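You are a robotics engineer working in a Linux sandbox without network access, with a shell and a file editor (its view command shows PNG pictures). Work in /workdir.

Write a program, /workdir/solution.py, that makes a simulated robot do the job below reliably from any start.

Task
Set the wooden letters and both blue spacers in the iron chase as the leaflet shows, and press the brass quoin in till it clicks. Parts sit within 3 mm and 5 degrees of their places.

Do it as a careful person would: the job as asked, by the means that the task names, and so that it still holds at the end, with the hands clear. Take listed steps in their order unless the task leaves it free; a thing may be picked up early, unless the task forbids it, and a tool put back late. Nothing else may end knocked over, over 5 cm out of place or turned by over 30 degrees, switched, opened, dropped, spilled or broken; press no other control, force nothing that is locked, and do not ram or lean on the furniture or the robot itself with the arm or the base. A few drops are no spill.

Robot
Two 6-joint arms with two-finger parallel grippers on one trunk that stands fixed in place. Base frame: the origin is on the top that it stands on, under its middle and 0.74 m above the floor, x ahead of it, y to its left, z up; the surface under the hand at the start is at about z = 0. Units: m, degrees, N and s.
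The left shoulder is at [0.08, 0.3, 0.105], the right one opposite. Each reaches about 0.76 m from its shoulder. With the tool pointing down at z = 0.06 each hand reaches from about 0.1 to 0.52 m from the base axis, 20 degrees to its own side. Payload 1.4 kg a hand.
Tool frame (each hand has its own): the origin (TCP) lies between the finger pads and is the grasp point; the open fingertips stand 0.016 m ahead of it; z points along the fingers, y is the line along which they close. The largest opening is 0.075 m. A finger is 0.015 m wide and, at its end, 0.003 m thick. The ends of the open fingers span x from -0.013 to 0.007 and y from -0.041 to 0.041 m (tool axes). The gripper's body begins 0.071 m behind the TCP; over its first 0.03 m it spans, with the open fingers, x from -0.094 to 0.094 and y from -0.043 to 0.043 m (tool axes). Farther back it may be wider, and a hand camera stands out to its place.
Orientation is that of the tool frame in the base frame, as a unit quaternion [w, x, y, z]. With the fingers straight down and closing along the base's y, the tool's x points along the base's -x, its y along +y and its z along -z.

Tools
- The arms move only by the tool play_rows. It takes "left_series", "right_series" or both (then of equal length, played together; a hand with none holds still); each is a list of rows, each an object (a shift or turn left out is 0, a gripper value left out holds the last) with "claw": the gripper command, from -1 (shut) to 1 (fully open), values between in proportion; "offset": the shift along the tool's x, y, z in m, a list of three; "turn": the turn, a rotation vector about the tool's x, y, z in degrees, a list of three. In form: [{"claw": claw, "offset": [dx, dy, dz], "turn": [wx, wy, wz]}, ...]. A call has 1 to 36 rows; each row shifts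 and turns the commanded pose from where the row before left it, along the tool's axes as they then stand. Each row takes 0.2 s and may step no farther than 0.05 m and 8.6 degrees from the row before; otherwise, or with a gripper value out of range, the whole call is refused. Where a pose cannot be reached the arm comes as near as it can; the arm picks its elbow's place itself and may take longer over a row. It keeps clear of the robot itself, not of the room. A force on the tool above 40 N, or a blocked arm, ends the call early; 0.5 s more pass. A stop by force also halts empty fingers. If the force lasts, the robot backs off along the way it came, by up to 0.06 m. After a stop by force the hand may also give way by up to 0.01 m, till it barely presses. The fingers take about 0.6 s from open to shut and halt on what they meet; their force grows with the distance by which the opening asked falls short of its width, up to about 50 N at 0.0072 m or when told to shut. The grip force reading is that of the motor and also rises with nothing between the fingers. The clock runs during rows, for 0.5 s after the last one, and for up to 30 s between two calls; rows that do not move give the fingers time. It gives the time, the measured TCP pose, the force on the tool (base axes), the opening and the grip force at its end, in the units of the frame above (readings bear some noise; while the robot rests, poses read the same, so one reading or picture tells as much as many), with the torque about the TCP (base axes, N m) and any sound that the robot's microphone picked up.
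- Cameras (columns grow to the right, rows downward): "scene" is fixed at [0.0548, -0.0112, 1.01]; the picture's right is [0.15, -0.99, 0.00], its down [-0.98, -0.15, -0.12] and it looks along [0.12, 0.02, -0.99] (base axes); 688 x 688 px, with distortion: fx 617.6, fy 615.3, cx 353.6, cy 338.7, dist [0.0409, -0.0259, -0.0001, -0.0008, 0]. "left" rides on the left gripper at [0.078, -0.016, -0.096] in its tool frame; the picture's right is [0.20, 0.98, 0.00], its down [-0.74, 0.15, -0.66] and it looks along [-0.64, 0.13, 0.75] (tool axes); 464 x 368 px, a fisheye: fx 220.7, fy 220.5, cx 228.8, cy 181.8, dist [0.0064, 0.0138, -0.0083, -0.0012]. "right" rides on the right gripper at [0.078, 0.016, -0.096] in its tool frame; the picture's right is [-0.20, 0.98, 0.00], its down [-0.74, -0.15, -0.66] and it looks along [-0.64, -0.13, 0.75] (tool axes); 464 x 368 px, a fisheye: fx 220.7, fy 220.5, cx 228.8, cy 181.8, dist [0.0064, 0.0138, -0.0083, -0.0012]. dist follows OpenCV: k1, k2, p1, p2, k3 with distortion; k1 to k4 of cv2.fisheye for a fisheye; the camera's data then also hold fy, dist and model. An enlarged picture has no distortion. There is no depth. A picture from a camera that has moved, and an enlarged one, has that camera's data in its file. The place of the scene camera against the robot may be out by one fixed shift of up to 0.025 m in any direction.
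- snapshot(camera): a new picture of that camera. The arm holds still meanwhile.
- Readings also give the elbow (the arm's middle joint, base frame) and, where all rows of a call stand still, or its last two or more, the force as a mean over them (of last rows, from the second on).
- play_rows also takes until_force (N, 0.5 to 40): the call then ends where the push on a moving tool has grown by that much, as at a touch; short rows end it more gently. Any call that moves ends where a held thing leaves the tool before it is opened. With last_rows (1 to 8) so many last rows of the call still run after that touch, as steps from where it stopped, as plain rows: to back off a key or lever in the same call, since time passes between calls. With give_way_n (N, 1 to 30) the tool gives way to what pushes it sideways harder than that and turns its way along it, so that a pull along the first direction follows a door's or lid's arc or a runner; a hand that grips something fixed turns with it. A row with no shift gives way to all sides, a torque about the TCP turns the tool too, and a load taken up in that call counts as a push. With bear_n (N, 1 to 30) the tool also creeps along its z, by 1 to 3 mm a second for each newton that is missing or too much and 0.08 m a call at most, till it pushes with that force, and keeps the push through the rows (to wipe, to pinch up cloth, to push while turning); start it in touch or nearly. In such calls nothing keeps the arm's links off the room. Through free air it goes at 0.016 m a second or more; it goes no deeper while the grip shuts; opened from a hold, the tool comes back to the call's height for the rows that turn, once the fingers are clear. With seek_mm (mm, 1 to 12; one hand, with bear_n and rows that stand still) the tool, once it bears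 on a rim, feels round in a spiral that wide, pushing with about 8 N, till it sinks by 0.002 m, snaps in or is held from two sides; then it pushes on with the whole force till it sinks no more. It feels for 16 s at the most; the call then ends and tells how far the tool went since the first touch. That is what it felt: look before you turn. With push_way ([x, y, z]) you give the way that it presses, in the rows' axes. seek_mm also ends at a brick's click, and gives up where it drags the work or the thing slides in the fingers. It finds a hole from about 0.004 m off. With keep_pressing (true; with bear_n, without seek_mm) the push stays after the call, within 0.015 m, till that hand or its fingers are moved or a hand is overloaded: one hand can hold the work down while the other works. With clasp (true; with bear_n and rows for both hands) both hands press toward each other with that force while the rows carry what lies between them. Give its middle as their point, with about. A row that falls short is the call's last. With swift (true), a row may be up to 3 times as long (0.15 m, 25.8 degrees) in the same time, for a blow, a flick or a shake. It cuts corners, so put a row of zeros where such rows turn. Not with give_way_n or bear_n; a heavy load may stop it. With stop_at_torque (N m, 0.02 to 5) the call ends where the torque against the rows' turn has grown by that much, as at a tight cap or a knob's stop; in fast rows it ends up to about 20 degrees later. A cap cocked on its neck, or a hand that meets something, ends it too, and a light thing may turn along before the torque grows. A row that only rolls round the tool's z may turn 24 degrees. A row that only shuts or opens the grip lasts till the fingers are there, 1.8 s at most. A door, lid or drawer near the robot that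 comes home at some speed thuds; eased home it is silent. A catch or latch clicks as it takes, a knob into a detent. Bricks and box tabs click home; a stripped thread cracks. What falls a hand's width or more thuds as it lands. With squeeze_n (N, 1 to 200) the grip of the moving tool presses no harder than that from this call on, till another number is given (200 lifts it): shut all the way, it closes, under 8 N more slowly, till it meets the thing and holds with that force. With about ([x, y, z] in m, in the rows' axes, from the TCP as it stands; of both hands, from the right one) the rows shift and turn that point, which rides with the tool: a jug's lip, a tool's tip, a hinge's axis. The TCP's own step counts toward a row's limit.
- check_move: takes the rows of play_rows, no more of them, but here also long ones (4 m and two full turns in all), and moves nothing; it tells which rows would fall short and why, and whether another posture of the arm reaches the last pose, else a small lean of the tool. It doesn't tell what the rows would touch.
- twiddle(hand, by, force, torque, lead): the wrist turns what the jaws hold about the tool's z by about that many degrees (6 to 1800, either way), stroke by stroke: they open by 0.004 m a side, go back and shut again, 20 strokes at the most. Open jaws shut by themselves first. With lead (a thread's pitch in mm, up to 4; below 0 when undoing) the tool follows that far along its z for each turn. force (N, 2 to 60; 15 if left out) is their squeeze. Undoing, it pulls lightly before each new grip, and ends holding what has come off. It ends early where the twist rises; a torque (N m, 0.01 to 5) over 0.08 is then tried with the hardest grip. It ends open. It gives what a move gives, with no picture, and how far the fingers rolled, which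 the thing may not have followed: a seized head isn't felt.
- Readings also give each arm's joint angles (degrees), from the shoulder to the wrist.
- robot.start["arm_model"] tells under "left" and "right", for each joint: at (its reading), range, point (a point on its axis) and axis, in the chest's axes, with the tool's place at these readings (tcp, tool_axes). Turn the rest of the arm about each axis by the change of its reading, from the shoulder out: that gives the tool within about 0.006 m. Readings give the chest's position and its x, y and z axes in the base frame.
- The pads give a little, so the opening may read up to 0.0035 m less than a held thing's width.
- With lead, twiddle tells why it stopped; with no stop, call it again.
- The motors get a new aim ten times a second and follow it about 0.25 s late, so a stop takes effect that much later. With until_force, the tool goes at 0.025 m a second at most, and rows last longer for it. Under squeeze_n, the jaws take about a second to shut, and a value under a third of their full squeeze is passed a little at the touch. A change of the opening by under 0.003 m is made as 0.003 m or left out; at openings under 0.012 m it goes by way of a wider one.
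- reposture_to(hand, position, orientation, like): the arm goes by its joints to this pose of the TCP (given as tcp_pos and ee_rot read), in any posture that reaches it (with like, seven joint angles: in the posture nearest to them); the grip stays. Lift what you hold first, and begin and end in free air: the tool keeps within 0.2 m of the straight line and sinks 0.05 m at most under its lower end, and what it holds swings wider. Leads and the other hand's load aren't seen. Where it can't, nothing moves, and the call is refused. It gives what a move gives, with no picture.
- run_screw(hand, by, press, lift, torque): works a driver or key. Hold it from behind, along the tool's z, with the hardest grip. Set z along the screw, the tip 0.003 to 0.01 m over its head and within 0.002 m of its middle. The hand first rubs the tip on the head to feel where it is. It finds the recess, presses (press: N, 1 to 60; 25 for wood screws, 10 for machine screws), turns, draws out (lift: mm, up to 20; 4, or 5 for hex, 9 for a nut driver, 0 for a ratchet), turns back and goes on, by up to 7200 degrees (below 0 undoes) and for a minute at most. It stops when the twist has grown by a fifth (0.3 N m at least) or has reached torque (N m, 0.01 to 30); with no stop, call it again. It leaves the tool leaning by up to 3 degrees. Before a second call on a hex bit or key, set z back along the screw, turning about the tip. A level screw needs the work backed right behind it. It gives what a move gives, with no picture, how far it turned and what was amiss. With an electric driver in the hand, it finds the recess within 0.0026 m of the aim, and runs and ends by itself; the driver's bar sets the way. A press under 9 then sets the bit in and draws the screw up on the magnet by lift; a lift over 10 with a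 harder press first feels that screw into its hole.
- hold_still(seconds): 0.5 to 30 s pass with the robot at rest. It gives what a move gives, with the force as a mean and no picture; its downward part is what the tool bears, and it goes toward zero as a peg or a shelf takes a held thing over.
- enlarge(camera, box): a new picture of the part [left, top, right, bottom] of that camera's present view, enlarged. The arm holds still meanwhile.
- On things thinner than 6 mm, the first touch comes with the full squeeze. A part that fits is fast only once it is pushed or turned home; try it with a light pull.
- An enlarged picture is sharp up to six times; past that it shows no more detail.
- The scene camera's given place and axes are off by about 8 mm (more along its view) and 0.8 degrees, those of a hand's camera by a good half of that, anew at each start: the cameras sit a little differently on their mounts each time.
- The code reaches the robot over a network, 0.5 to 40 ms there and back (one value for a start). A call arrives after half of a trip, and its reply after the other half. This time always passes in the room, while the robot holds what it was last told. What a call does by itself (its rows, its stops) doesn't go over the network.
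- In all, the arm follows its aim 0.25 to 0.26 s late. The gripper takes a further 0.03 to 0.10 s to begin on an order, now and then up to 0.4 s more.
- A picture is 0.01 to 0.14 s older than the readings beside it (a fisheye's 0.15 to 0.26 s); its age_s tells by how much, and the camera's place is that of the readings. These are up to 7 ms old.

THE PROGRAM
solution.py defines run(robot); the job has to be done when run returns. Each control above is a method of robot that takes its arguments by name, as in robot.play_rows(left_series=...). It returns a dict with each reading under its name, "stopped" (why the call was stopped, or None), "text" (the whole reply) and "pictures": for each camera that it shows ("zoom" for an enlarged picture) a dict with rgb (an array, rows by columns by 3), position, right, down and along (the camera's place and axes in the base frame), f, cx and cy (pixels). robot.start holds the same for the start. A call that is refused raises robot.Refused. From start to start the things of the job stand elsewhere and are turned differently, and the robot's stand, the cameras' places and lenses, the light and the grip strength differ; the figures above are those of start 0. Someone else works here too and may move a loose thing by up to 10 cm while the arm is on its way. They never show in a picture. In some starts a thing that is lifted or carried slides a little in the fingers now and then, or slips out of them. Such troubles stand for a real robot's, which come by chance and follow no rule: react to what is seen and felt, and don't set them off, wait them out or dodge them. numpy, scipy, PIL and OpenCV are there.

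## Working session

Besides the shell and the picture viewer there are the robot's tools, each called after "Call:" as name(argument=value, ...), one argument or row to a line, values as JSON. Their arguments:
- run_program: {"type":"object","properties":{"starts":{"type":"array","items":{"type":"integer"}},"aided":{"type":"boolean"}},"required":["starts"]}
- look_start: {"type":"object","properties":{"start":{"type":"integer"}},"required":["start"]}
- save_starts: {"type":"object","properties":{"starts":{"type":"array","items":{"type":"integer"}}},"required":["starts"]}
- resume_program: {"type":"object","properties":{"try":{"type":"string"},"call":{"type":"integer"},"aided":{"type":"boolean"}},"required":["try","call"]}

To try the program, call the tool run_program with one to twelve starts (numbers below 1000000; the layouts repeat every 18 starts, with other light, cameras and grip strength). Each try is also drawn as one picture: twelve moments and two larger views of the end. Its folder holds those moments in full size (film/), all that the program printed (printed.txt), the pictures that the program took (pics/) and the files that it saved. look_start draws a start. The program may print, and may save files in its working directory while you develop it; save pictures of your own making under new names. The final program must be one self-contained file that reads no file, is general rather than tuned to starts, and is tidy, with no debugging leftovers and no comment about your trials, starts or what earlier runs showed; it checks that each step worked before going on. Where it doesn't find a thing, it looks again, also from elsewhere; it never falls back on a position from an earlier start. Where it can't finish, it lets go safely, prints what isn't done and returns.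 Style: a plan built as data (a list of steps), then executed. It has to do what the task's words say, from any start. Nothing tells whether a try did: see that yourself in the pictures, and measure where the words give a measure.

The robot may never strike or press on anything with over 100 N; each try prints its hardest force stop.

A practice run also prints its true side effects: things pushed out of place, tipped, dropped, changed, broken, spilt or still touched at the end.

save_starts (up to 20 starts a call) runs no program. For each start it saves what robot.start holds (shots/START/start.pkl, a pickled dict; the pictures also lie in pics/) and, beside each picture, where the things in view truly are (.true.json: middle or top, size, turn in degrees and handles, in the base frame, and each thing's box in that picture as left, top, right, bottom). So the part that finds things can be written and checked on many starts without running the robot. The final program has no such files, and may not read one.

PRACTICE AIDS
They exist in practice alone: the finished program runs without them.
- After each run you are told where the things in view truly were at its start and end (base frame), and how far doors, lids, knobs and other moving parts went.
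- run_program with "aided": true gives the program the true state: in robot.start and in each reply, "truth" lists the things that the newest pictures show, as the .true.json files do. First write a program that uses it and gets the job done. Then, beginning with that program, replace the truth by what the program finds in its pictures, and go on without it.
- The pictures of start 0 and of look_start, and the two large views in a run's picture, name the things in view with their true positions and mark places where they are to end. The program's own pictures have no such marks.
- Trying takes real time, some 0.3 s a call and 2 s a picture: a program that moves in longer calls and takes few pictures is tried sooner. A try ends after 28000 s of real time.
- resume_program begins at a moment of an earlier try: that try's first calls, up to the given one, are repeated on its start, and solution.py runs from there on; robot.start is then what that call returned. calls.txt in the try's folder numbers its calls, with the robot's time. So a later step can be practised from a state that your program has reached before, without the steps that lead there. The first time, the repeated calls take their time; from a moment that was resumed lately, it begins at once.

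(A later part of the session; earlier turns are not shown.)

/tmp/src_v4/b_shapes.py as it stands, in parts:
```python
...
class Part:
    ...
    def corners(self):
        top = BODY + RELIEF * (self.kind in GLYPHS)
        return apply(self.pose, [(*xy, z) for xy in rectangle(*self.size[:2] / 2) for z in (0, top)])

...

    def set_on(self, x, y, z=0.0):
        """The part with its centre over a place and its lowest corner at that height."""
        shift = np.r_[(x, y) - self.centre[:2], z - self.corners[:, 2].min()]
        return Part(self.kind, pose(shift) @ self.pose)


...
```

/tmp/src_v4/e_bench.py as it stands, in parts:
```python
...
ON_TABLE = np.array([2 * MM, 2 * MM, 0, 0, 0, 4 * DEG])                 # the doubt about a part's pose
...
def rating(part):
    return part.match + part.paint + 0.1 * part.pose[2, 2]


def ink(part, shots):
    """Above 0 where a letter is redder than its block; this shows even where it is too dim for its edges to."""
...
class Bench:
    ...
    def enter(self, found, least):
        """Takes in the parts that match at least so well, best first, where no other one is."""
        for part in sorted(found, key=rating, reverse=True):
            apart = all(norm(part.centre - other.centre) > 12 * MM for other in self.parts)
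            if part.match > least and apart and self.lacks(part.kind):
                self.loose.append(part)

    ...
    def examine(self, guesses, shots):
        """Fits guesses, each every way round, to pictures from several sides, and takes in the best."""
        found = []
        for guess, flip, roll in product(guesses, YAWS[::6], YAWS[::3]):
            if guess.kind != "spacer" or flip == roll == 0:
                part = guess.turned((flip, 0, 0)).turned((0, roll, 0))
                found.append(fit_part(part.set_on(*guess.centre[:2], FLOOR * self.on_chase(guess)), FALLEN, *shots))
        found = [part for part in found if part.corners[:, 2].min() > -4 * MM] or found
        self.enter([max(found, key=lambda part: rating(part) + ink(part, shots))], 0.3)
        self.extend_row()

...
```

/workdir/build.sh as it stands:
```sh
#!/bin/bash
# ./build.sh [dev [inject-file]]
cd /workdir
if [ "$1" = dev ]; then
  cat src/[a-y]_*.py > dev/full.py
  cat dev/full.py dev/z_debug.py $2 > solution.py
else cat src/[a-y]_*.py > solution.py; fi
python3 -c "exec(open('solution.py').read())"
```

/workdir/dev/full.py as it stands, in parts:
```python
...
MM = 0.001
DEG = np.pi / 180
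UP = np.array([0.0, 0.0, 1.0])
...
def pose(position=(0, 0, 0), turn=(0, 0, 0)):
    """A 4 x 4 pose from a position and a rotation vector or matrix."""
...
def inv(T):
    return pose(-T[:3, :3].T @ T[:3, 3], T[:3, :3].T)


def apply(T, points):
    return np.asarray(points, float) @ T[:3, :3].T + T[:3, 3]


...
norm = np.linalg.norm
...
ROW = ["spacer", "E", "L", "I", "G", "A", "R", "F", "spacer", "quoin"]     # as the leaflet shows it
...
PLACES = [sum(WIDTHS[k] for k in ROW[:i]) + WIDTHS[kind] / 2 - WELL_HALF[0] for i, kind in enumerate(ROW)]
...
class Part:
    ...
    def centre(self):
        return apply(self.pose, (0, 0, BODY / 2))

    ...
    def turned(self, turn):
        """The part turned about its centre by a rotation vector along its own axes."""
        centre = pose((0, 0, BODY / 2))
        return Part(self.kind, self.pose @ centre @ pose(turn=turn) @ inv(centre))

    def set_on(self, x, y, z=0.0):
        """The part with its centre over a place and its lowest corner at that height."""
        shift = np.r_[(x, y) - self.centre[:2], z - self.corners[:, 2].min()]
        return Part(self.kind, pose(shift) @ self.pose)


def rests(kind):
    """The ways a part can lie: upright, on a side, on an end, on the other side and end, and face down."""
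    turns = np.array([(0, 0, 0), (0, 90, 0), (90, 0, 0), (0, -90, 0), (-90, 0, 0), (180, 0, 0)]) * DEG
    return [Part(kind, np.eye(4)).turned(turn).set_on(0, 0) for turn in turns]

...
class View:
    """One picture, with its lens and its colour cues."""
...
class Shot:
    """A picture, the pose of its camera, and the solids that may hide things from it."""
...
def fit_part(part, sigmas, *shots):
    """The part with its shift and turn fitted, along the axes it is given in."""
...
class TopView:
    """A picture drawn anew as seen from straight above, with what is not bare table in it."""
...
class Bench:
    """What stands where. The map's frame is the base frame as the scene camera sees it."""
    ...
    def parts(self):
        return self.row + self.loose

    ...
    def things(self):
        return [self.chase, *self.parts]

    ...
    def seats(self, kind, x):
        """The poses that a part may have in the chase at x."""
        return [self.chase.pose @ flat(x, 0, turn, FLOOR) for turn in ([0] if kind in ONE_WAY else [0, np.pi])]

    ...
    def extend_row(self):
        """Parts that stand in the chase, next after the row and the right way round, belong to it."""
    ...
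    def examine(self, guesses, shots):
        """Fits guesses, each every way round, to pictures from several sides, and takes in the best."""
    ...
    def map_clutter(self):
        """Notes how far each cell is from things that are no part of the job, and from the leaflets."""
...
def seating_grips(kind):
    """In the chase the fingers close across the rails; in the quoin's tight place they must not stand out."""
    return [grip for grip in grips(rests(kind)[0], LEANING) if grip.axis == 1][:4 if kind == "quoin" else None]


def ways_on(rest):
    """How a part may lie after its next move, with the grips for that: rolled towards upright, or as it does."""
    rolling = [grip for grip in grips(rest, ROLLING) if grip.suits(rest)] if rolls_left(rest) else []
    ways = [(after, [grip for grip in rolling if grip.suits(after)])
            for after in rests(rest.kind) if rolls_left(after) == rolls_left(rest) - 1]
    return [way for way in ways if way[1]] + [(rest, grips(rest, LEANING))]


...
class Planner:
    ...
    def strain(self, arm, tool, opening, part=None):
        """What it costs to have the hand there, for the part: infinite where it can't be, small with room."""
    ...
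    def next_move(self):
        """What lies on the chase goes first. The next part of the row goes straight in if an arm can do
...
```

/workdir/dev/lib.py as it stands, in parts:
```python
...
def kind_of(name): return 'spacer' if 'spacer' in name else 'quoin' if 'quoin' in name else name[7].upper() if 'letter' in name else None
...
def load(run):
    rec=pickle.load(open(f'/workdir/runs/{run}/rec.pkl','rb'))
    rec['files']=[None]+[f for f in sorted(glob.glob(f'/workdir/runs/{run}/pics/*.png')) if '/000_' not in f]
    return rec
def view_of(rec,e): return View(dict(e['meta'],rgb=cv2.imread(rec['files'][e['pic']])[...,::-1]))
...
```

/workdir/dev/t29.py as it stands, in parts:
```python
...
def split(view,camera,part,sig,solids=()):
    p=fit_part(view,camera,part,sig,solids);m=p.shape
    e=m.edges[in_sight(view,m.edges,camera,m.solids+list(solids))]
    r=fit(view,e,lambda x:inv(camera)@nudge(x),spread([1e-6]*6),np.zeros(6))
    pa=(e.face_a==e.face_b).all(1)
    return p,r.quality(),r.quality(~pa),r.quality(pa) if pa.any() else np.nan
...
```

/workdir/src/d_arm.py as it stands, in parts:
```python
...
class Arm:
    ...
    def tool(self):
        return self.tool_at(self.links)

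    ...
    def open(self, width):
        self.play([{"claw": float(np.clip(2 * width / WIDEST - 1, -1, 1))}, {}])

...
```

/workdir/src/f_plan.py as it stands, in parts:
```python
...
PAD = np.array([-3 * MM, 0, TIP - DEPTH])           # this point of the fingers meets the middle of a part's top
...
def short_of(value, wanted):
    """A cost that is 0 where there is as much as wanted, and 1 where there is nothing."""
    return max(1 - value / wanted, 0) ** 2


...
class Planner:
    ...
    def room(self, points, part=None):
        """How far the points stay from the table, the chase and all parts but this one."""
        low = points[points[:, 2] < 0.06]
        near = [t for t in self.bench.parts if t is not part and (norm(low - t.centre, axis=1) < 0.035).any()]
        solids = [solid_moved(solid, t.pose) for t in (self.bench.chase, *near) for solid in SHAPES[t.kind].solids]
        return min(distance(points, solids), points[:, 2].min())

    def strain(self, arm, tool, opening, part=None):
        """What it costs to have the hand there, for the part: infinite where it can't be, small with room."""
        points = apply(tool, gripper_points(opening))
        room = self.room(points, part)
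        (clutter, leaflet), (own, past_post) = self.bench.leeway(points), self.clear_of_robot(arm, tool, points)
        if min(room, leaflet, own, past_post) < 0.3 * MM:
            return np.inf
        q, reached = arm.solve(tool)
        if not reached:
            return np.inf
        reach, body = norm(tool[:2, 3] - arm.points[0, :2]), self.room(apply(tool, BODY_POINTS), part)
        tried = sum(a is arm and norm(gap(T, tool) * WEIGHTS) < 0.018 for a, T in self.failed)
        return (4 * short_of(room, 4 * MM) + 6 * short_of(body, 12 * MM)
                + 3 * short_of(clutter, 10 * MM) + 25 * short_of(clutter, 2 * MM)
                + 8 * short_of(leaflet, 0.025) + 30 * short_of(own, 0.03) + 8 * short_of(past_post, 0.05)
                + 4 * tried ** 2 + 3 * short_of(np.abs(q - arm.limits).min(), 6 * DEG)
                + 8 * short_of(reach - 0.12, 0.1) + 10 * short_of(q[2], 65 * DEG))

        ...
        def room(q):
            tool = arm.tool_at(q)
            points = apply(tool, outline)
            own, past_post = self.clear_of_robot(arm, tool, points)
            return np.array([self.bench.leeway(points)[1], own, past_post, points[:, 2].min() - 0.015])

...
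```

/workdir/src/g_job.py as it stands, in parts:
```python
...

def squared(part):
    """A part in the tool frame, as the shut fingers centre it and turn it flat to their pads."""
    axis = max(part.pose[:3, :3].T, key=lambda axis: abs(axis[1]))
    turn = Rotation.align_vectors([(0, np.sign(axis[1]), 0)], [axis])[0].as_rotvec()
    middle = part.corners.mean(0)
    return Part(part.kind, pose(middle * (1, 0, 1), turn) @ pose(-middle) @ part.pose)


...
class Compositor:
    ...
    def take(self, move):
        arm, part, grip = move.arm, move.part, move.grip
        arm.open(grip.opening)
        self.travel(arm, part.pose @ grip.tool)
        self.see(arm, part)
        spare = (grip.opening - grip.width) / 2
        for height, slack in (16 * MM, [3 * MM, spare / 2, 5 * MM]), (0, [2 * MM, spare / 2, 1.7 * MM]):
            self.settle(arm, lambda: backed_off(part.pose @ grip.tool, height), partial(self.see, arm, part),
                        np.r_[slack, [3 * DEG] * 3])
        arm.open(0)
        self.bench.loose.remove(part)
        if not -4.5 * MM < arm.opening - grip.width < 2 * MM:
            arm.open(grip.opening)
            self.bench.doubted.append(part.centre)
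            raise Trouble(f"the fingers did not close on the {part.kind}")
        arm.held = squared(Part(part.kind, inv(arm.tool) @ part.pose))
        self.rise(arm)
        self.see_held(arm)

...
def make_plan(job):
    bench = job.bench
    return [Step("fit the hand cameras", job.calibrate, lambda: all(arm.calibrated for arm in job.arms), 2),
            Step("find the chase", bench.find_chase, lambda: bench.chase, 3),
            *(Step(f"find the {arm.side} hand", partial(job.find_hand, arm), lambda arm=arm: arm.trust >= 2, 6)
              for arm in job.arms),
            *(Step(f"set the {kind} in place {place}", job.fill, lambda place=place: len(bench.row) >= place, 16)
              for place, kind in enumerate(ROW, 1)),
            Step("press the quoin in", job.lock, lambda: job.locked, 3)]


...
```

```bash
cd /workdir && for s in 4 8; do d=runs/029_start$s; echo "== $s"; grep -hE "UNSEEN|TROUBLE|EXAMINE|INJECT|Traceback|NOTE|REFUSED|END|Error|PLAN" $d/dbg.txt | grep -v "no grip" | cut -c1-230; done
```

```text
== 4
[ 58  81.9 p40] PLAN 0 spacer direct right cost 0.0 0.0 w 36 from [306.58 -10.34   0.  ] 152 to [224.7   35.87   6.  ] 90 up [0. 0. 1.] [0. 0. 1.] t 0.1
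[ 86 125.6 p51] PLAN 1 E direct left cost 0.88 0.56 w 36 from [451.54 197.89   0.  ] 64 to [224.72  13.2    6.  ] -90 up [0. 0. 1.] [0. 0. 1.] t 0.1
[106 162.2 p57] INJECT drop E [238.14  -3.72  80.65]
[106 162.2 p57] TROUBLE dropped
[114 172.1 p61]   UNSEEN [('letter e block', [0.231, -0.028, 0.023], -106.0, 19)]
[134 225.0 p65] EXAMINE 5 [('E', 0.65, 0.33, [-0.12, 0.29, 0.95], 'TRUE err [0.03 0.25 0.08] yaw -0.4 tilt 19')]
[138 237.0 p67]   UNSEEN [('letter e block', [0.231, -0.028, 0.023], -106.0, 19)]
[138 237.0 p67] PLAN 1 E stopover right cost 0.18 0.0 w 22 from [232.26 -14.59  12.24] -106 to [318. -14.   0.] 120 up [-0.1  0.3  1. ] [0. 0. 1.] t 1.1
[153 266.6 p72] INJECT drop E [295.3   12.58  91.65]
[153 266.6 p72] TROUBLE dropped
[161 275.5 p76]   UNSEEN [('letter e block', [0.297, 0.123, 0.015], 52.0, 62)]
[172 297.4 p79] EXAMINE 4 [('E', 0.4, -0.36, [0.99, -0.07, 0.11], 'TRUE err [ 0.82  1.86 -0.75] yaw -1.2 tilt 62')]
[176 309.5 p81]   UNSEEN [('letter e block', [0.297, 0.123, 0.015], 52.0, 62)]
[176 309.5 p81] PLAN 1 E stopover left cost 9.15 8.24 w 36 from [287.8  129.4   12.95] -129 to [318.  -8.   0.] 120 up [ 1.  -0.1  0.1] [0. 0. 1.] t 1.8
[203 354.1 p92] PLAN 1 E direct right cost 0.0 0.0 w 36 from [318.86 -10.5    0.  ] -64 to [224.72  13.19   6.  ] -90 up [0. 0. 1.] [0. 0. 1.] t 0.1
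[237 401.9 p106] PLAN 2 L direct right cost 0.0 0.0 w 36 from [127.81  94.39   0.  ] -93 to [224.74  -7.26   6.  ] -90 up [0. 0. 1.] [0. 0. 1.] t 0.1
[250 423.4 p110] INJECT drop L [106.95 118.06  83.19]
[250 423.4 p110] TROUBLE dropped
[258 433.7 p114]   UNSEEN [('letter l block', [0.039, 0.175, 0.012], -147.0, 180)]
[258 433.7 p114] EXAMINE 1 [('L', 0.84, 0.0, [-1.0, -0.05, 0.01], 'TRUE err [0.2  0.9  0.64] yaw -3.3 tilt 180')]
[260 433.7 p116]   UNSEEN [('letter l block', [0.039, 0.175, 0.012], -147.0, 180)]
[262 433.7 p118]   UNSEEN [('letter l block', [0.039, 0.175, 0.012], -147.0, 180)]
[264 433.7 p120]   UNSEEN [('letter l block', [0.039, 0.175, 0.012], -147.0, 180)]
[266 433.7 p122]   UNSEEN [('letter l block', [0.039, 0.175, 0.012], -147.0, 180)]
[268 433.7 p124]   UNSEEN [('letter l block', [0.039, 0.175, 0.012], -147.0, 180)]
[270 433.7 p126]   UNSEEN [('letter l block', [0.039, 0.175, 0.012], -147.0, 180)]
[272 433.7 p128]   UNSEEN [('letter l block', [0.039, 0.175, 0.012], -147.0, 180)]
[274 433.7 p130]   UNSEEN [('letter l block', [0.039, 0.175, 0.012], -147.0, 180)]
[276 433.7 p132]   UNSEEN [('letter l block', [0.039, 0.175, 0.012], -147.0, 180)]
[278 433.7 p134]   UNSEEN [('letter l block', [0.039, 0.175, 0.012], -147.0, 180)]
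[280 433.7 p136]   UNSEEN [('letter l block', [0.039, 0.175, 0.012], -147.0, 180)]
[282 433.7 p138]   UNSEEN [('letter l block', [0.039, 0.175, 0.012], -147.0, 180)]
[284 433.7 p140]   UNSEEN [('letter l block', [0.039, 0.175, 0.012], -147.0, 180)]
[286 433.7 p142]   UNSEEN [('letter l block', [0.039, 0.175, 0.012], -147.0, 180)]
[288 433.7 p144]   UNSEEN [('letter l block', [0.039, 0.175, 0.012], -147.0, 180)]
[288 433.7 p144] END 467 111 MB 232
== 8
[ 56  68.0 p38] PLAN 0 spacer direct left cost 0.74 0.0 w 36 from [ 82.05 101.48   0.  ] 138 to [271.55 124.53   6.  ] 90 up [0. 0. 1.] [0. 0. 1.] t 0.2
[ 92 116.3 p53] PLAN 1 E direct left cost 0.68 0.56 w 36 from [452.31 309.83   0.  ] 73 to [271.61 102.41   6.  ] -90 up [0. 0. 1.] [0. 0. 1.] t 0.2
[126 166.2 p67] PLAN 2 L direct right cost 0.34 0.0 w 36 from [ 376.52 -201.12    0.  ] 80 to [271.67  81.66   6.  ] -90 up [0. 0. 1.] [0. 0. 1.] t 0.1
[164 221.4 p83] PLAN 3 I direct left cost 0.0 0.0 w 36 from [188.33 -82.45   0.  ] 30 to [271.71  65.62   6.  ] -90 up [0. 0. 1.] [0. 0. 1.] t 0.1
[177 242.3 p87] INJECT drop I [ 189.2  -100.59   88.1 ]
[177 242.3 p87] TROUBLE dropped
[185 252.0 p91]   UNSEEN [('letter i block', [0.161, -0.141, 0.006], 68.0, 90)]
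[208 316.9 p95] EXAMINE 5 [('I', 0.8, 0.39, [-1.0, 0.0, -0.06], 'TRUE err [ 0.28 -0.67  0.12] yaw 59.6 tilt 90')]
[212 329.5 p97]   UNSEEN [('letter i block', [0.161, -0.141, 0.006], 68.0, 90)]
[212 329.5 p97] PLAN 3 I stopover left cost 34.15 0.56 w 23 from [ 149.12 -131.01    6.79] -52 to [359.    -8.66   5.9 ] 60 up [-1.   0.  -0.1] [-1.  0.  0.] t 5.4
[238 375.2 p108]   UNSEEN [('letter i block', [0.371, -0.002, 0.006], 58.0, 90)]
[257 425.7 p112] EXAMINE 5 [('I', 0.85, 0.39, [-1.0, -0.0, -0.01], 'TRUE err [ 0.04  0.06 -0.01] yaw 1.5 tilt 90')]
[261 437.0 p114]   UNSEEN [('letter i block', [0.371, -0.002, 0.006], 58.0, 90)]
[261 437.0 p114] PLAN 3 I stopover left cost 15.82 8.24 w 36 from [360.01 -10.14   6.06] 60 to [364.   0.   0.] -120 up [-1. -0. -0.] [0. 0. 1.] t 3.0
[287 486.2 p124] PLAN 3 I direct left cost 0.0 0.0 w 36 from [360.99  -0.32   0.  ] 59 to [271.71  65.63   6.  ] -90 up [0. 0. 1.] [0. 0. 1.] t 0.0
[325 539.4 p140] PLAN 4 G direct left cost 0.0 0.0 w 36 from [335.8  188.81   0.  ] -44 to [271.78  41.34   6.  ] -90 up [0. 0. 1.] [0. 0. 1.] t 0.1
[338 559.4 p144] INJECT drop G [338.11 204.59  95.63]
[338 559.4 p144] TROUBLE dropped
[345 568.3 p147] PLAN 4 G direct left cost 0.0 0.0 w 36 from [460.02 203.42   0.  ] 57 to [271.78  41.34   6.  ] -90 up [0. 0. 1.] [0. 0. 1.] t 0.0
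[358 590.1 p151] INJECT drop G [485.8  226.94  86.46]
[358 590.1 p151] TROUBLE dropped
[393 600.2 p182] END 513 70 MB 226
```

```bash
cd /workdir && sed -n '/\[241 370.7/,/\[256 /p' runs/029_start11/dbg.txt | cut -c1-200; cat dev/t25.py; cat dev/lib.py; ls dev
```

```text
[241 370.7 p111] SURVEY loose [('R', 0.93), ('A', 0.92), ('spacer', 0.93), ('G', 0.89), ('F', 0.91), ('quoin', 0.83), ('I', 0.75)] odd []
[241 370.7 p111]   row [('spacer', 0.96, 0.2, -0.0), ('E', 0.78, 0.2, 0.0), ('L', 0.93, 0.2, 0.0)]
[241 370.7 p111]   UNSEEN [('letter i block', [0.349, 0.042, 0.006], 36.0, 90)]
[241 370.7 p111] PLAN 3 I stopover left cost 20.15 13.16 w 36 from [360.44  50.51   5.88] 165 to [186.  94.   0.] -120 up [-1.  0. -0.] [0. 0. 1.] t 9.3
[242 378.6 p111]   open 48.0 47.6 0.2
[244 385.7 p111]   go l [334.3   58.89  73.  ] miss [-1.93 -0.38  1.62  0.19  0.09 -0.22] F [1.7, -1.8, 0.9]
[245 385.7 p112]   locate l 0.73 [-1.01  1.01 -1.63  0.31  0.18 -0.12]
[245 385.7 p112]   see I [-0.43  0.03  0.   -0.    0.   -0.32]
[246 388.4 p112]   go l [334.09  59.62  37.37] miss [-1.97 -0.17 -1.8   0.42  0.13  0.06] F [0.0, -0.5, 2.0]
[247 388.4 p113]   locate l 0.48 [ 0.14  0.12  0.3  -0.15 -0.01  0.06]
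[247 388.4 p113] TROUBLE the I is not where it was
[250 393.2 p113]   go l [328.45  63.73  73.  ] miss [ 0.64 -0.99  0.08 -0.16 -0.14 -0.  ] F [-0.9, 0.7, -2.9]
[256 400.3 p117] SURVEY loose [('R', 0.93), ('A', 0.92), ('spacer', 0.93), ('G', 0.89), ('F', 0.91), ('quoin', 0.83)] odd [[('I', -0.03), ('I', 0.92), ('I', 0.32)]]
exec(open('/workdir/dev/lib.py').read())
rec=load(sys.argv[1]);ims=[overlay(rec,int(p)) for p in sys.argv[2:]]
sheet(ims,min(3,len(ims)))
import glob,pickle,time,sys
for f in sorted(glob.glob('/workdir/src/[a-y]_*.py')): exec(compile(open(f).read(),f,'exec'))
Part.middle=property(lambda s:s.corners.mean(0))
np.set_printoptions(precision=2,suppress=True,linewidth=170)
def draw(view,edges,T,match=None,scale=2,im=None):
    if im is None: im=cv2.resize(view.rgb,None,fx=scale,fy=scale,interpolation=cv2.INTER_CUBIC)
    if len(edges)==0: return im
    uv=(view.project(apply(T,edges.at))+0.5)*scale-0.5
    for i,p in enumerate(uv):
        col=(0,255,255) if match is None else (0,255,0) if match[i]>0.5 else (255,0,255)
        if np.abs(p).max()<1e4: cv2.circle(im,(int(p[0]*8),int(p[1]*8)),8,col,-1,cv2.LINE_AA,3)
    return im
def sheet(ims,cols,name='pics/a.png',size=None):
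    if size: ims=[cv2.resize(i,size,interpolation=cv2.INTER_AREA) for i in ims]
    ims=list(ims)+[ims[0]*0]*(-len(ims)%cols)
    cv2.imwrite(name,np.vstack([np.hstack(ims[i:i+cols]) for i in range(0,len(ims),cols)])[...,::-1])
def kind_of(name): return 'spacer' if 'spacer' in name else 'quoin' if 'quoin' in name else name[7].upper() if 'letter' in name else None
def rpose(r,h):
    q=r[h+'_ee_rot']; return pose(r[h+'_tcp_pos'],Rotation.from_quat([*q[1:],q[0]]).as_matrix())
def plot(x,y,title='',xr=None,yr=None,c=None,size=(250,200),hl=()):
    im=np.full((size[1],size[0],3),255,np.uint8);x=np.asarray(x);y=np.asarray(y)
    xr=xr or (x.min(),x.max());yr=yr or (y.min(),y.max())
    P=lambda a,b:(int((a-xr[0])/(xr[1]-xr[0]+1e-9)*(size[0]-1)),int((yr[1]-b)/(yr[1]-yr[0]+1e-9)*(size[1]-1)))
    cv2.line(im,P(0,yr[0]),P(0,yr[1]),(180,)*3);cv2.line(im,P(xr[0],0),P(xr[1],0),(180,)*3)
    for h in hl:cv2.line(im,P(xr[0],h),P(xr[1],h),(255,170,170))
    for i,(a,b) in enumerate(zip(x,y)):
        t=0 if c is None else (c[i]-min(c))/(np.ptp(c)+1e-9);cv2.circle(im,P(a,b),2,(int(255*t),60,int(255*(1-t))),-1)
    cv2.putText(im,title,(3,12),0,0.4,(0,0,0));cv2.rectangle(im,(0,0),size,(0,0,0));return im
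def load(run):
    rec=pickle.load(open(f'/workdir/runs/{run}/rec.pkl','rb'))
    rec['files']=[None]+[f for f in sorted(glob.glob(f'/workdir/runs/{run}/pics/*.png')) if '/000_' not in f]
    return rec
def view_of(rec,e): return View(dict(e['meta'],rgb=cv2.imread(rec['files'][e['pic']])[...,::-1]))
def overlay(rec,pic,scale=3,crop=True):
    e=[l for l in rec['looks'] if l['pic']==pic][0];v=view_of(rec,e);cam=e['tool']@e['mount']
    sh=sum((Part(*t).shape for t in e['things']),NOTHING)+gripper_shape(e['opening']).moved(e['tool'])
    if e['held']:sh+=Part(e['held'][0],e['tool']@e['held'][1]).shape
    im=draw(v,sh.edges[Shot(v,cam).shows(sh)],inv(cam),scale=scale)
    im=im[70*scale:250*scale,130*scale:330*scale].copy() if crop else im
    cv2.putText(im,str(pic),(5,20),0,0.7,(255,255,0),2);return im
base.py
bundle.py
cal.pkl
d9.pkl
exp_hull.py
exp_self.py
full.py
inj_drop.py
lib.py
meas1.py
meas2.py
mounts.pkl
sets.pkl
sum.sh
t1.py
t10.py
t11.py
t12.py
t13.py
t14.py
t15.py
t16.py
t17.py
t18.py
t19.py
t2.py
t20.py
t21.py
t22.py
t23.py
t24.py
t25.py
t26.py
t27.py
t28.py
t29.py
t3.py
t30.py
t31.py
t32.py
t33.py
t34.py
t35.py
t36.py
t37.py
t38.py
t39.py
t4.py
t40.py
t41.py
t42.py
t43.py
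t44.py
t5.py
t6.py
t7.py
t8.py
t9.py
z_debug.py
z_exp.py
z_survey.py
```

```bash
cd /workdir && python3 dev/t25.py 029_start11 112 113 125 && echo ok
```

```text
ok
```

View /workdir/pics/a.png

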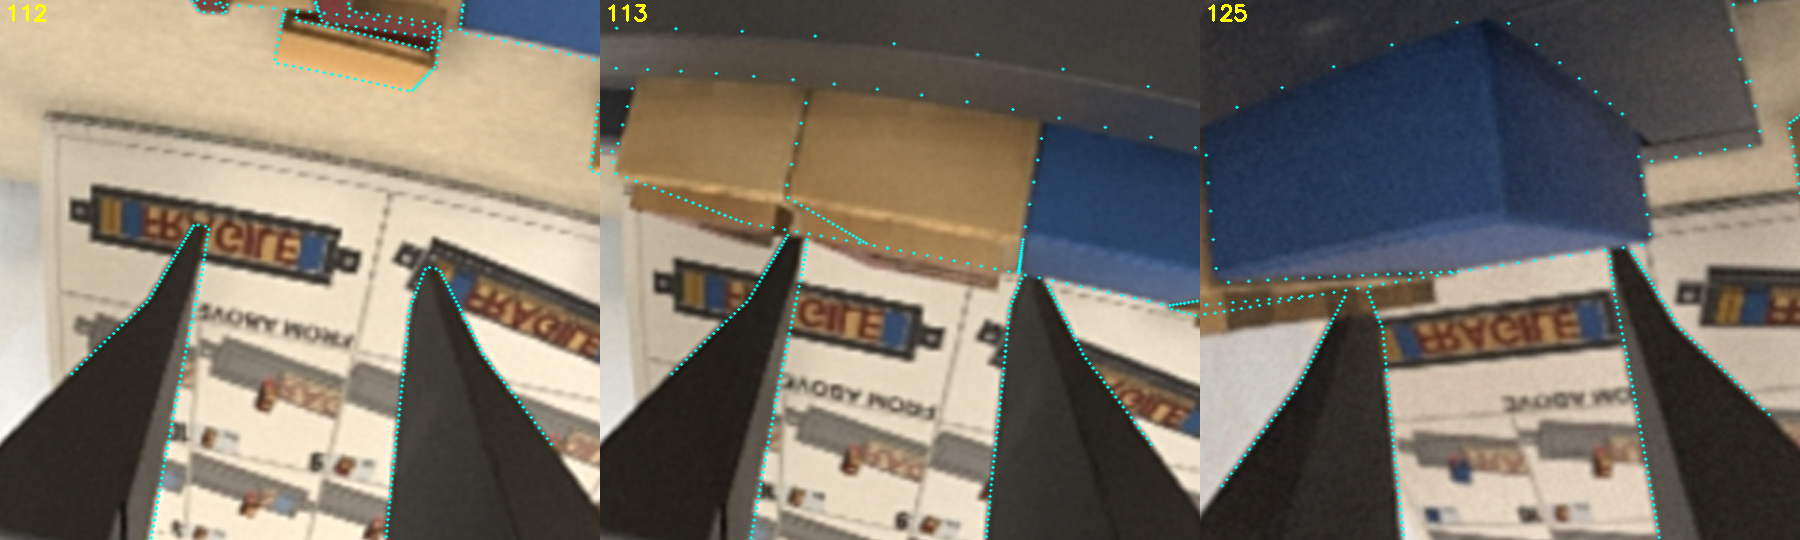

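```bash
cd /workdir && cat >> dev/lib.py <<'EOF'
class Fake:
    Refused=Exception
    def __init__(s,n): s.start=pickle.load(open(f'/workdir/shots/{n%18}/start.pkl','rb'))
def state(run,n):
    """planner as it stood at call n"""
    rec=load(run);job=Compositor(Fake(int(run.split('start')[1])));b=job.bench
    ov=[z for z in rec['zooms'] if z.get('overview')]
    def setup(z,things):
        b.chase=Part(*things[0]);ps=[Part(*t) for t in things[1:]];b.row=[];b.loose=ps;b.extend_row()
        b.top=TopView(Shot(view_of(rec,z),z['camera']));b.map_clutter()
    setup(ov[1],rec['looks'][0]['things'])
    nxt=[l for l in rec['looks'] if l['n']>n][0]
    setup([z for z in ov if z['n']<=n][-1],nxt['things'])
    for arm in job.arms:
        l=[l for l in rec['looks'] if l['side']==arm.side and l['n']<=n][-1];arm.errors=l['errors0'];arm.mount=l['mount']
    return job
EOF
cat > dev/t45.py <<'EOF'
exec(open('/workdir/dev/lib.py').read())
def sq(self,axis):
    nearest = max(self.pose[:3, :3].T, key=lambda own: abs(own @ axis))
    turn = Rotation.align_vectors([axis * np.sign(nearest @ axis)], [nearest])[0].as_rotvec()
    return self.turned(self.pose[:3, :3].T @ turn)
for a in sys.argv[1:]:
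    run,n=a.split(':');job=state(run,int(n));b=job.bench;P=job.planner
    kind=ROW[len(b.row)];part=[p for p in b.loose if p.kind==kind][0]
    for label in 'raw','snapped':
        if label=='snapped':part.pose=sq(part,UP).set_on(*part.centre[:2]).pose
        rest=max(rests(kind),key=lambda r:r.pose[2,:3]@part.pose[2,:3])
        after,opts=ways_on(rest)[0]
        c=[(round(g.cost+P.strain(arm,part.pose@g.tool,g.opening,part),1),arm.side[0],round(g.cost,1)) for g in opts for arm in job.arms]
        m=P.next_move()
        print(a,label,part.pose[2,:3],part.centre*1000,len(opts),sorted(c)[:3],'->',round(m.cost,1),m.goal[2,:3])
EOF
python3 dev/t45.py 029_start11:473 029_start11:424 029_start2:403 029_start2:446 029_start8:212
```

```text
029_start11:473 raw [ 1.   -0.   -0.03] [186.7   66.12   5.9 ] 8 [(inf, 'l', 7.4), (inf, 'l', 8.0), (inf, 'l', 8.2)] -> 31.6 [1. 0. 0.]
029_start11:473 snapped [1. 0. 0.] [186.7   66.12   5.9 ] 8 [(np.float64(13.7), 'l', 8.0), (np.float64(14.9), 'l', 12.4), (np.float64(15.5), 'l', 13.0)] -> 15.9 [0. 0. 1.]
029_start11:424 raw [ 1.   -0.02 -0.08] [330.82  23.68   5.7 ] 8 [(inf, 'l', 7.4), (inf, 'l', 8.0), (inf, 'l', 8.2)] -> 32.4 [1. 0. 0.]
029_start11:424 snapped [ 1.  0. -0.] [330.82  23.68   5.9 ] 8 [(inf, 'l', 7.4), (inf, 'l', 8.0), (inf, 'l', 8.2)] -> 31.8 [1. 0. 0.]
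029_start2:403 raw [-1.    0.01 -0.03] [119.59 -59.48   9.88] 24 [(np.float64(8.9), 'r', 7.4), (np.float64(9.2), 'r', 5.6), (np.float64(9.5), 'r', 8.0)] -> 14.9 [0. 0. 1.]
029_start2:403 snapped [-1.  0.  0.] [119.59 -59.48   9.85] 24 [(np.float64(6.8), 'r', 5.6), (np.float64(7.4), 'r', 6.2), (np.float64(7.6), 'r', 6.4)] -> 12.8 [0. 0. 1.]
029_start2:446 raw [-0.99  0.01 -0.1 ] [120.36  31.57  10.24] 24 [(inf, 'l', 5.6), (inf, 'l', 5.6), (inf, 'l', 6.2)] -> 22.4 [-1.  0.  0.]
029_start2:446 snapped [-1.  0. -0.] [120.36  31.57   9.85] 24 [(np.float64(6.8), 'l', 5.6), (np.float64(7.4), 'l', 6.2), (np.float64(7.6), 'l', 6.4)] -> 8.3 [0. 0. 1.]
029_start8:212 raw [-1.    0.   -0.06] [ 155.18 -138.94    6.21] 8 [(inf, 'l', 7.4), (inf, 'l', 8.0), (inf, 'l', 8.2)] -> 34.1 [-1.  0.  0.]
029_start8:212 snapped [-1.  0.  0.] [ 155.18 -138.94    5.9 ] 8 [(np.float64(26.1), 'r', 13.0), (np.float64(27.8), 'r', 13.8), (np.float64(27.9), 'r', 12.4)] -> 29.3 [0. 0. 1.]
```

```bash
cd /workdir && python3 - <<'EOF'
def sub(path, old, new):
    s = open(path).read()
    assert s.count(old) == 1, (path, old, s.count(old))
    open(path, 'w').write(s.replace(old, new))
sub('src/b_shapes.py', """    def set_on(self, x, y, z=0.0):""", """    def squared(self, axis):
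        \"\"\"The part turned by as little as sets two of its faces square to the axis.\"\"\"
        nearest = max(self.pose[:3, :3].T, key=lambda own: abs(own @ axis))
        turn = Rotation.align_vectors([axis * np.sign(nearest @ axis)], [nearest])[0].as_rotvec()
        return self.turned(turn @ self.pose[:3, :3])

    def set_on(self, x, y, z=0.0):""")
sub('src/e_bench.py', """        self.enter([max(found, key=lambda part: rating(part) + ink(part, shots))], 0.3)
""", """        best = max(found, key=lambda part: rating(part) + ink(part, shots))
        if np.abs(best.pose[2, :3]).max() > np.cos(10 * DEG):       # it leans on nothing
            best = best.squared(UP)
            on_table = best.corners[:, 2].min() < 3 * MM
            best = fit_part(best.set_on(*best.centre[:2]) if on_table else best, ON_TABLE, *shots)
        self.enter([best], 0.3)
""")
sub('src/g_job.py', """def squared(part):
    \"\"\"A part in the tool frame, as the shut fingers centre it and turn it flat to their pads.\"\"\"
    axis = max(part.pose[:3, :3].T, key=lambda axis: abs(axis[1]))
    turn = Rotation.align_vectors([(0, np.sign(axis[1]), 0)], [axis])[0].as_rotvec()
    middle = part.corners.mean(0)
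    return Part(part.kind, pose(middle * (1, 0, 1), turn) @ pose(-middle) @ part.pose)
""", """def gripped(part, tool):
    \"\"\"The part in the tool frame, as the shut fingers turn it flat to their pads and centre it.\"\"\"
    part = Part(part.kind, inv(tool) @ part.pose).squared(np.eye(3)[1])
    return Part(part.kind, pose((0, -part.corners[:, 1].mean(), 0)) @ part.pose)
""")
sub('src/g_job.py', "arm.held = squared(Part(part.kind, inv(arm.tool) @ part.pose))", "arm.held = gripped(part, arm.tool)")
sub('src/f_plan.py', """        tried = sum(a is arm""", """        blind = self.room(apply(tool, np.linspace(arm.mount[:3, 3], PAD, 12)[:-2]), part) < 2 * MM
        tried = sum(a is arm""")
sub('src/f_plan.py', "return (4 * short_of(room, 4 * MM) + 6 * short_of(body, 12 * MM)\n", "return (4 * short_of(room, 4 * MM) + 6 * short_of(body, 12 * MM) + 25 * blind\n")
sub('src/g_job.py', "len(bench.row) >= place, 16)", "len(bench.row) >= place, 24)")
EOF
cat dev/t40.py; python3 dev/t45.py 029_start11:241 029_start11:277
```

```text
exec(open('dev/lib.py').read())
rows=[]
for a in sys.argv[1:]:
    run,i=a.split(':');rec=load(run);e=rec['exams'][int(i)]
    shots=[Shot(View(p),c,s) for p,c,s in e['shots']]
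    G=[Part(*g) for g in e['guesses']]
    b=Bench(None);b.chase=Part('chase',e['chase']);b.examine(G,shots);g=(b.parts or G)[0]
    tr=min([t for t in e['truth'] if kind_of(t['name'])==G[0].kind] or [None],key=lambda t:t and norm(G[0].centre-e['shift']-t['centre']))
    print(a,g.kind,round(g.match,2),round(g.paint,2),g.pose[2,:3].round(2),tr and tr['tilt'])
    ims=[]
    for s in shots:
        sh=g.shape;im=draw(s.view,sh.edges[s.shows(sh)],inv(s.camera),scale=3)
        u,v=(s.pixels(g.centre[None])[0]*3).astype(int);h=int(s.view.f[0]*3*0.035/norm(s.camera[:3,3]-g.centre))
        im=cv2.copyMakeBorder(im,900,900,900,900,0)[v+900-h:v+900+h,u+900-h:u+900+h];ims.append(cv2.resize(im,(220,220),interpolation=cv2.INTER_AREA))
    cv2.putText(ims[0],a[4:],(3,14),0,0.5,(255,255,0))
    rows+=ims+[ims[0]*0]*(5-len(ims))
sheet(rows,5)
029_start11:241 raw [-1.    0.04 -0.01] [350.86  53.37   5.79] 8 [(np.float64(43.0), 'l', 12.4), (np.float64(43.0), 'r', 12.4), (np.float64(43.6), 'l', 13.0)] -> 32.0 [-1.  0.  0.]
029_start11:241 snapped [-1. -0. -0.] [350.86  53.37   5.9 ] 8 [(np.float64(39.9), 'l', 12.4), (np.float64(39.9), 'r', 12.4), (np.float64(40.5), 'l', 13.0)] -> 31.9 [-1.  0.  0.]
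029_start11:277 raw [ 1.   -0.04 -0.01] [350.85  53.37   5.8 ] 8 [(np.float64(42.2), 'l', 12.4), (np.float64(42.2), 'r', 12.4), (np.float64(42.8), 'l', 13.0)] -> 32.0 [1. 0. 0.]
029_start11:277 snapped [ 1. -0.  0.] [350.85  53.37   5.9 ] 8 [(np.float64(39.9), 'l', 12.4), (np.float64(39.9), 'r', 12.4), (np.float64(40.5), 'l', 13.0)] -> 31.9 [1. 0. 0.]
```

```bash
cd /workdir && cat > dev/t46.py <<'EOF'
exec(open('dev/lib.py').read())
for run in sys.argv[1:]:
  rec=load(run)
  for i,e in enumerate(rec.get('exams',[])):
    shots=[Shot(View(p),c,s) for p,c,s in e['shots']]
    G=[Part(*g) for g in e['guesses']]
    b=Bench(None);b.chase=Part('chase',e['chase']);b.extend_row=lambda:0;b.examine(G,shots)
    if not b.parts: print(run,i,'none');continue
    g=b.parts[0]
    tr=min([t for t in e['truth'] if kind_of(t['name'])==g.kind] or [None],key=lambda t:t and norm(g.centre-e['shift']-t['centre']))
    print(run,i,g.kind,round(g.match,2),round(g.paint,2),g.pose[2,:3].round(2),tr and (tr['tilt'],(g.middle-e['shift']-tr['centre'])*1000),flush=True)
EOF
(python3 dev/t46.py 029_start2 029_start4 029_start8 > /tmp/a.txt &  python3 dev/t46.py 029_start13 029_start16 > /tmp/b.txt; wait); cat /tmp/a.txt /tmp/b.txt
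cat > dev/t47.py <<'EOF'
exec(open('dev/lib.py').read())
job=state('029_start13',600);b=job.bench;P=job.planner;row=list(b.row);print(len(row))
for i,p in enumerate(row):
    b.row=row[:i]
    print(p.kind,sorted({(round(np.degrees(np.arcsin(g.tool[:3,2]@[1,0,0]))),round(1000*min(P.room(apply(s@g.tool,np.linspace(job.arms[0].mount[:3,3],PAD,12)[:-2])) for s in b.seats(p.kind,PLACES[i])))) for g in seating_grips(p.kind)})[:14])
EOF
python3 dev/t47.py
```

```text
029_start2 0 L 0.61 0.42 [-1.  0.  0.] (90, array([ 5.1 , -0.02, -0.15]))
029_start2 1 none
029_start2 2 L 0.77 0.35 [ 1.  0. -0.] (90, array([ 4.56, -0.07, -0.15]))
029_start2 3 L 0.61 0.43 [-0.02  0.32  0.95] (19, array([-1.77, -0.48, -0.53]))
029_start2 4 L 0.42 0.02 [-0.92 -0.39 -0.06] (90, array([-1.4 , -2.36,  1.11]))
029_start2 5 L 0.71 0.22 [-1.  0.  0.] (90, array([-0.33, -3.02, -0.15]))
029_start2 6 L 0.49 -0.17 [-1.  0. -0.] (90, array([-0.91, -2.28, -0.15]))
029_start4 0 E 0.65 0.33 [-0.12  0.29  0.95] (19, array([0.03, 0.25, 0.08]))
029_start4 1 E 0.38 -0.23 [1. 0. 0.] (62, array([ 0.33,  1.81, -0.91]))
029_start4 2 L 0.65 0.0 [-1. -0. -0.] (180, array([ 0.88,  1.02, -2.15]))
029_start8 0 I 0.77 0.38 [-1.  0.  0.] (90, array([ 0.22, -0.6 , -0.1 ]))
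029_start8 1 I 0.85 0.4 [-1.  0.  0.] (90, array([ 0.06,  0.04, -0.1 ]))
029_start13 0 L 0.66 0.38 [ 0.85 -0.    0.53] (58, array([-0.05, -0.82,  0.53]))
029_start13 1 L 0.39 0.1 [ 1. -0. -0.] (90, array([ 0.41,  0.18, -0.21]))
029_start13 2 L 0.7 0.25 [ 1. -0.  0.] (90, array([ 1.57, -0.8 , -0.15]))
029_start13 3 L 0.71 0.12 [ 1.  0. -0.] (90, array([ 0.37, -0.79, -0.15]))
029_start16 0 L 0.55 0.0 [-1.  0. -0.] (180, array([ 1.23, -0.39,  3.25]))
029_start16 1 L 0.84 0.0 [-0. -0. -1.] (180, array([ 0.04,  0.55, -0.6 ]))
029_start16 2 G 0.88 0.0 [ 0. -0. -1.] (180, array([ 0.66, -0.4 , -0.6 ]))
029_start16 3 G 0.79 0.0 [ 0.  0. -1.] (180, array([-0.17,  0.61, -0.6 ]))
029_start16 4 G 0.37 0.0 [-0.  0. -1.] (90, array([-1.01,  1.83, -2.6 ]))
029_start16 5 G 0.84 0.0 [-0.  0. -1.] (180, array([ 0.55,  0.49, -0.6 ]))
029_start16 6 G 0.73 0.39 [ 1.  0. -0.] (90, array([ 1.08,  1.06, -0.4 ]))
029_start16 7 F 0.83 0.0 [-0.  0. -1.] (180, array([ 0.13,  0.75, -0.6 ]))
029_start16 8 F 0.73 0.3 [-0.  1. -0.] (90, array([-0.22,  0.49,  0.  ]))
10
spacer [(-24, 24), (-24, 27), (-24, 33), (-24, 36), (-12, 27), (-12, 30), (-12, 31), (-12, 34), (0, 28), (0, 31), (12, 27), (12, 30), (12, 31), (12, 34)]
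E [(-24, 22), (-24, 24), (-24, 27), (-24, 33), (-24, 36), (-12, 20), (-12, 23), (-12, 27), (-12, 30), (-12, 34), (0, 18), (0, 21), (0, 28), (0, 31)]
L [(-24, 22), (-24, 24), (-24, 27), (-24, 33), (-24, 36), (-12, 20), (-12, 23), (-12, 27), (-12, 30), (-12, 34), (0, 18), (0, 21), (0, 28), (0, 31)]
I [(-24, 14), (-24, 17), (-24, 22), (-24, 36), (-12, 16), (-12, 19), (-12, 20), (-12, 23), (0, 18), (0, 21), (12, 16), (12, 19), (12, 20), (12, 23)]
G [(-24, 22), (-24, 24), (-24, 27), (-24, 33), (-24, 36), (-12, 20), (-12, 23), (-12, 27), (-12, 30), (-12, 34), (0, 18), (0, 21), (0, 28), (0, 31)]
A [(-24, 24), (-24, 27), (-24, 33), (-24, 36), (-12, 20), (-12, 27), (-12, 30), (-12, 31), (-12, 34), (0, 18), (0, 21), (0, 28), (0, 31), (12, 16)]
R [(-24, 24), (-24, 27), (-24, 33), (-24, 36), (-12, 20), (-12, 27), (-12, 30), (-12, 31), (-12, 34), (0, 18), (0, 21), (0, 28), (0, 31), (12, 16)]
F [(-24, 22), (-24, 24), (-24, 27), (-24, 33), (-24, 36), (-12, 20), (-12, 23), (-12, 27), (-12, 30), (-12, 34), (0, 18), (0, 21), (0, 28), (0, 31)]
spacer [(-24, 14), (-24, 17), (-24, 22), (-24, 33), (-24, 36), (-12, 16), (-12, 19), (-12, 20), (-12, 23), (-12, 34), (0, 18), (0, 21), (12, 16), (12, 19)]
quoin [(-12, 20), (0, 18), (12, 16)]
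```

```bash
cd /workdir && ./build.sh dev
```

```text
(no output)
```

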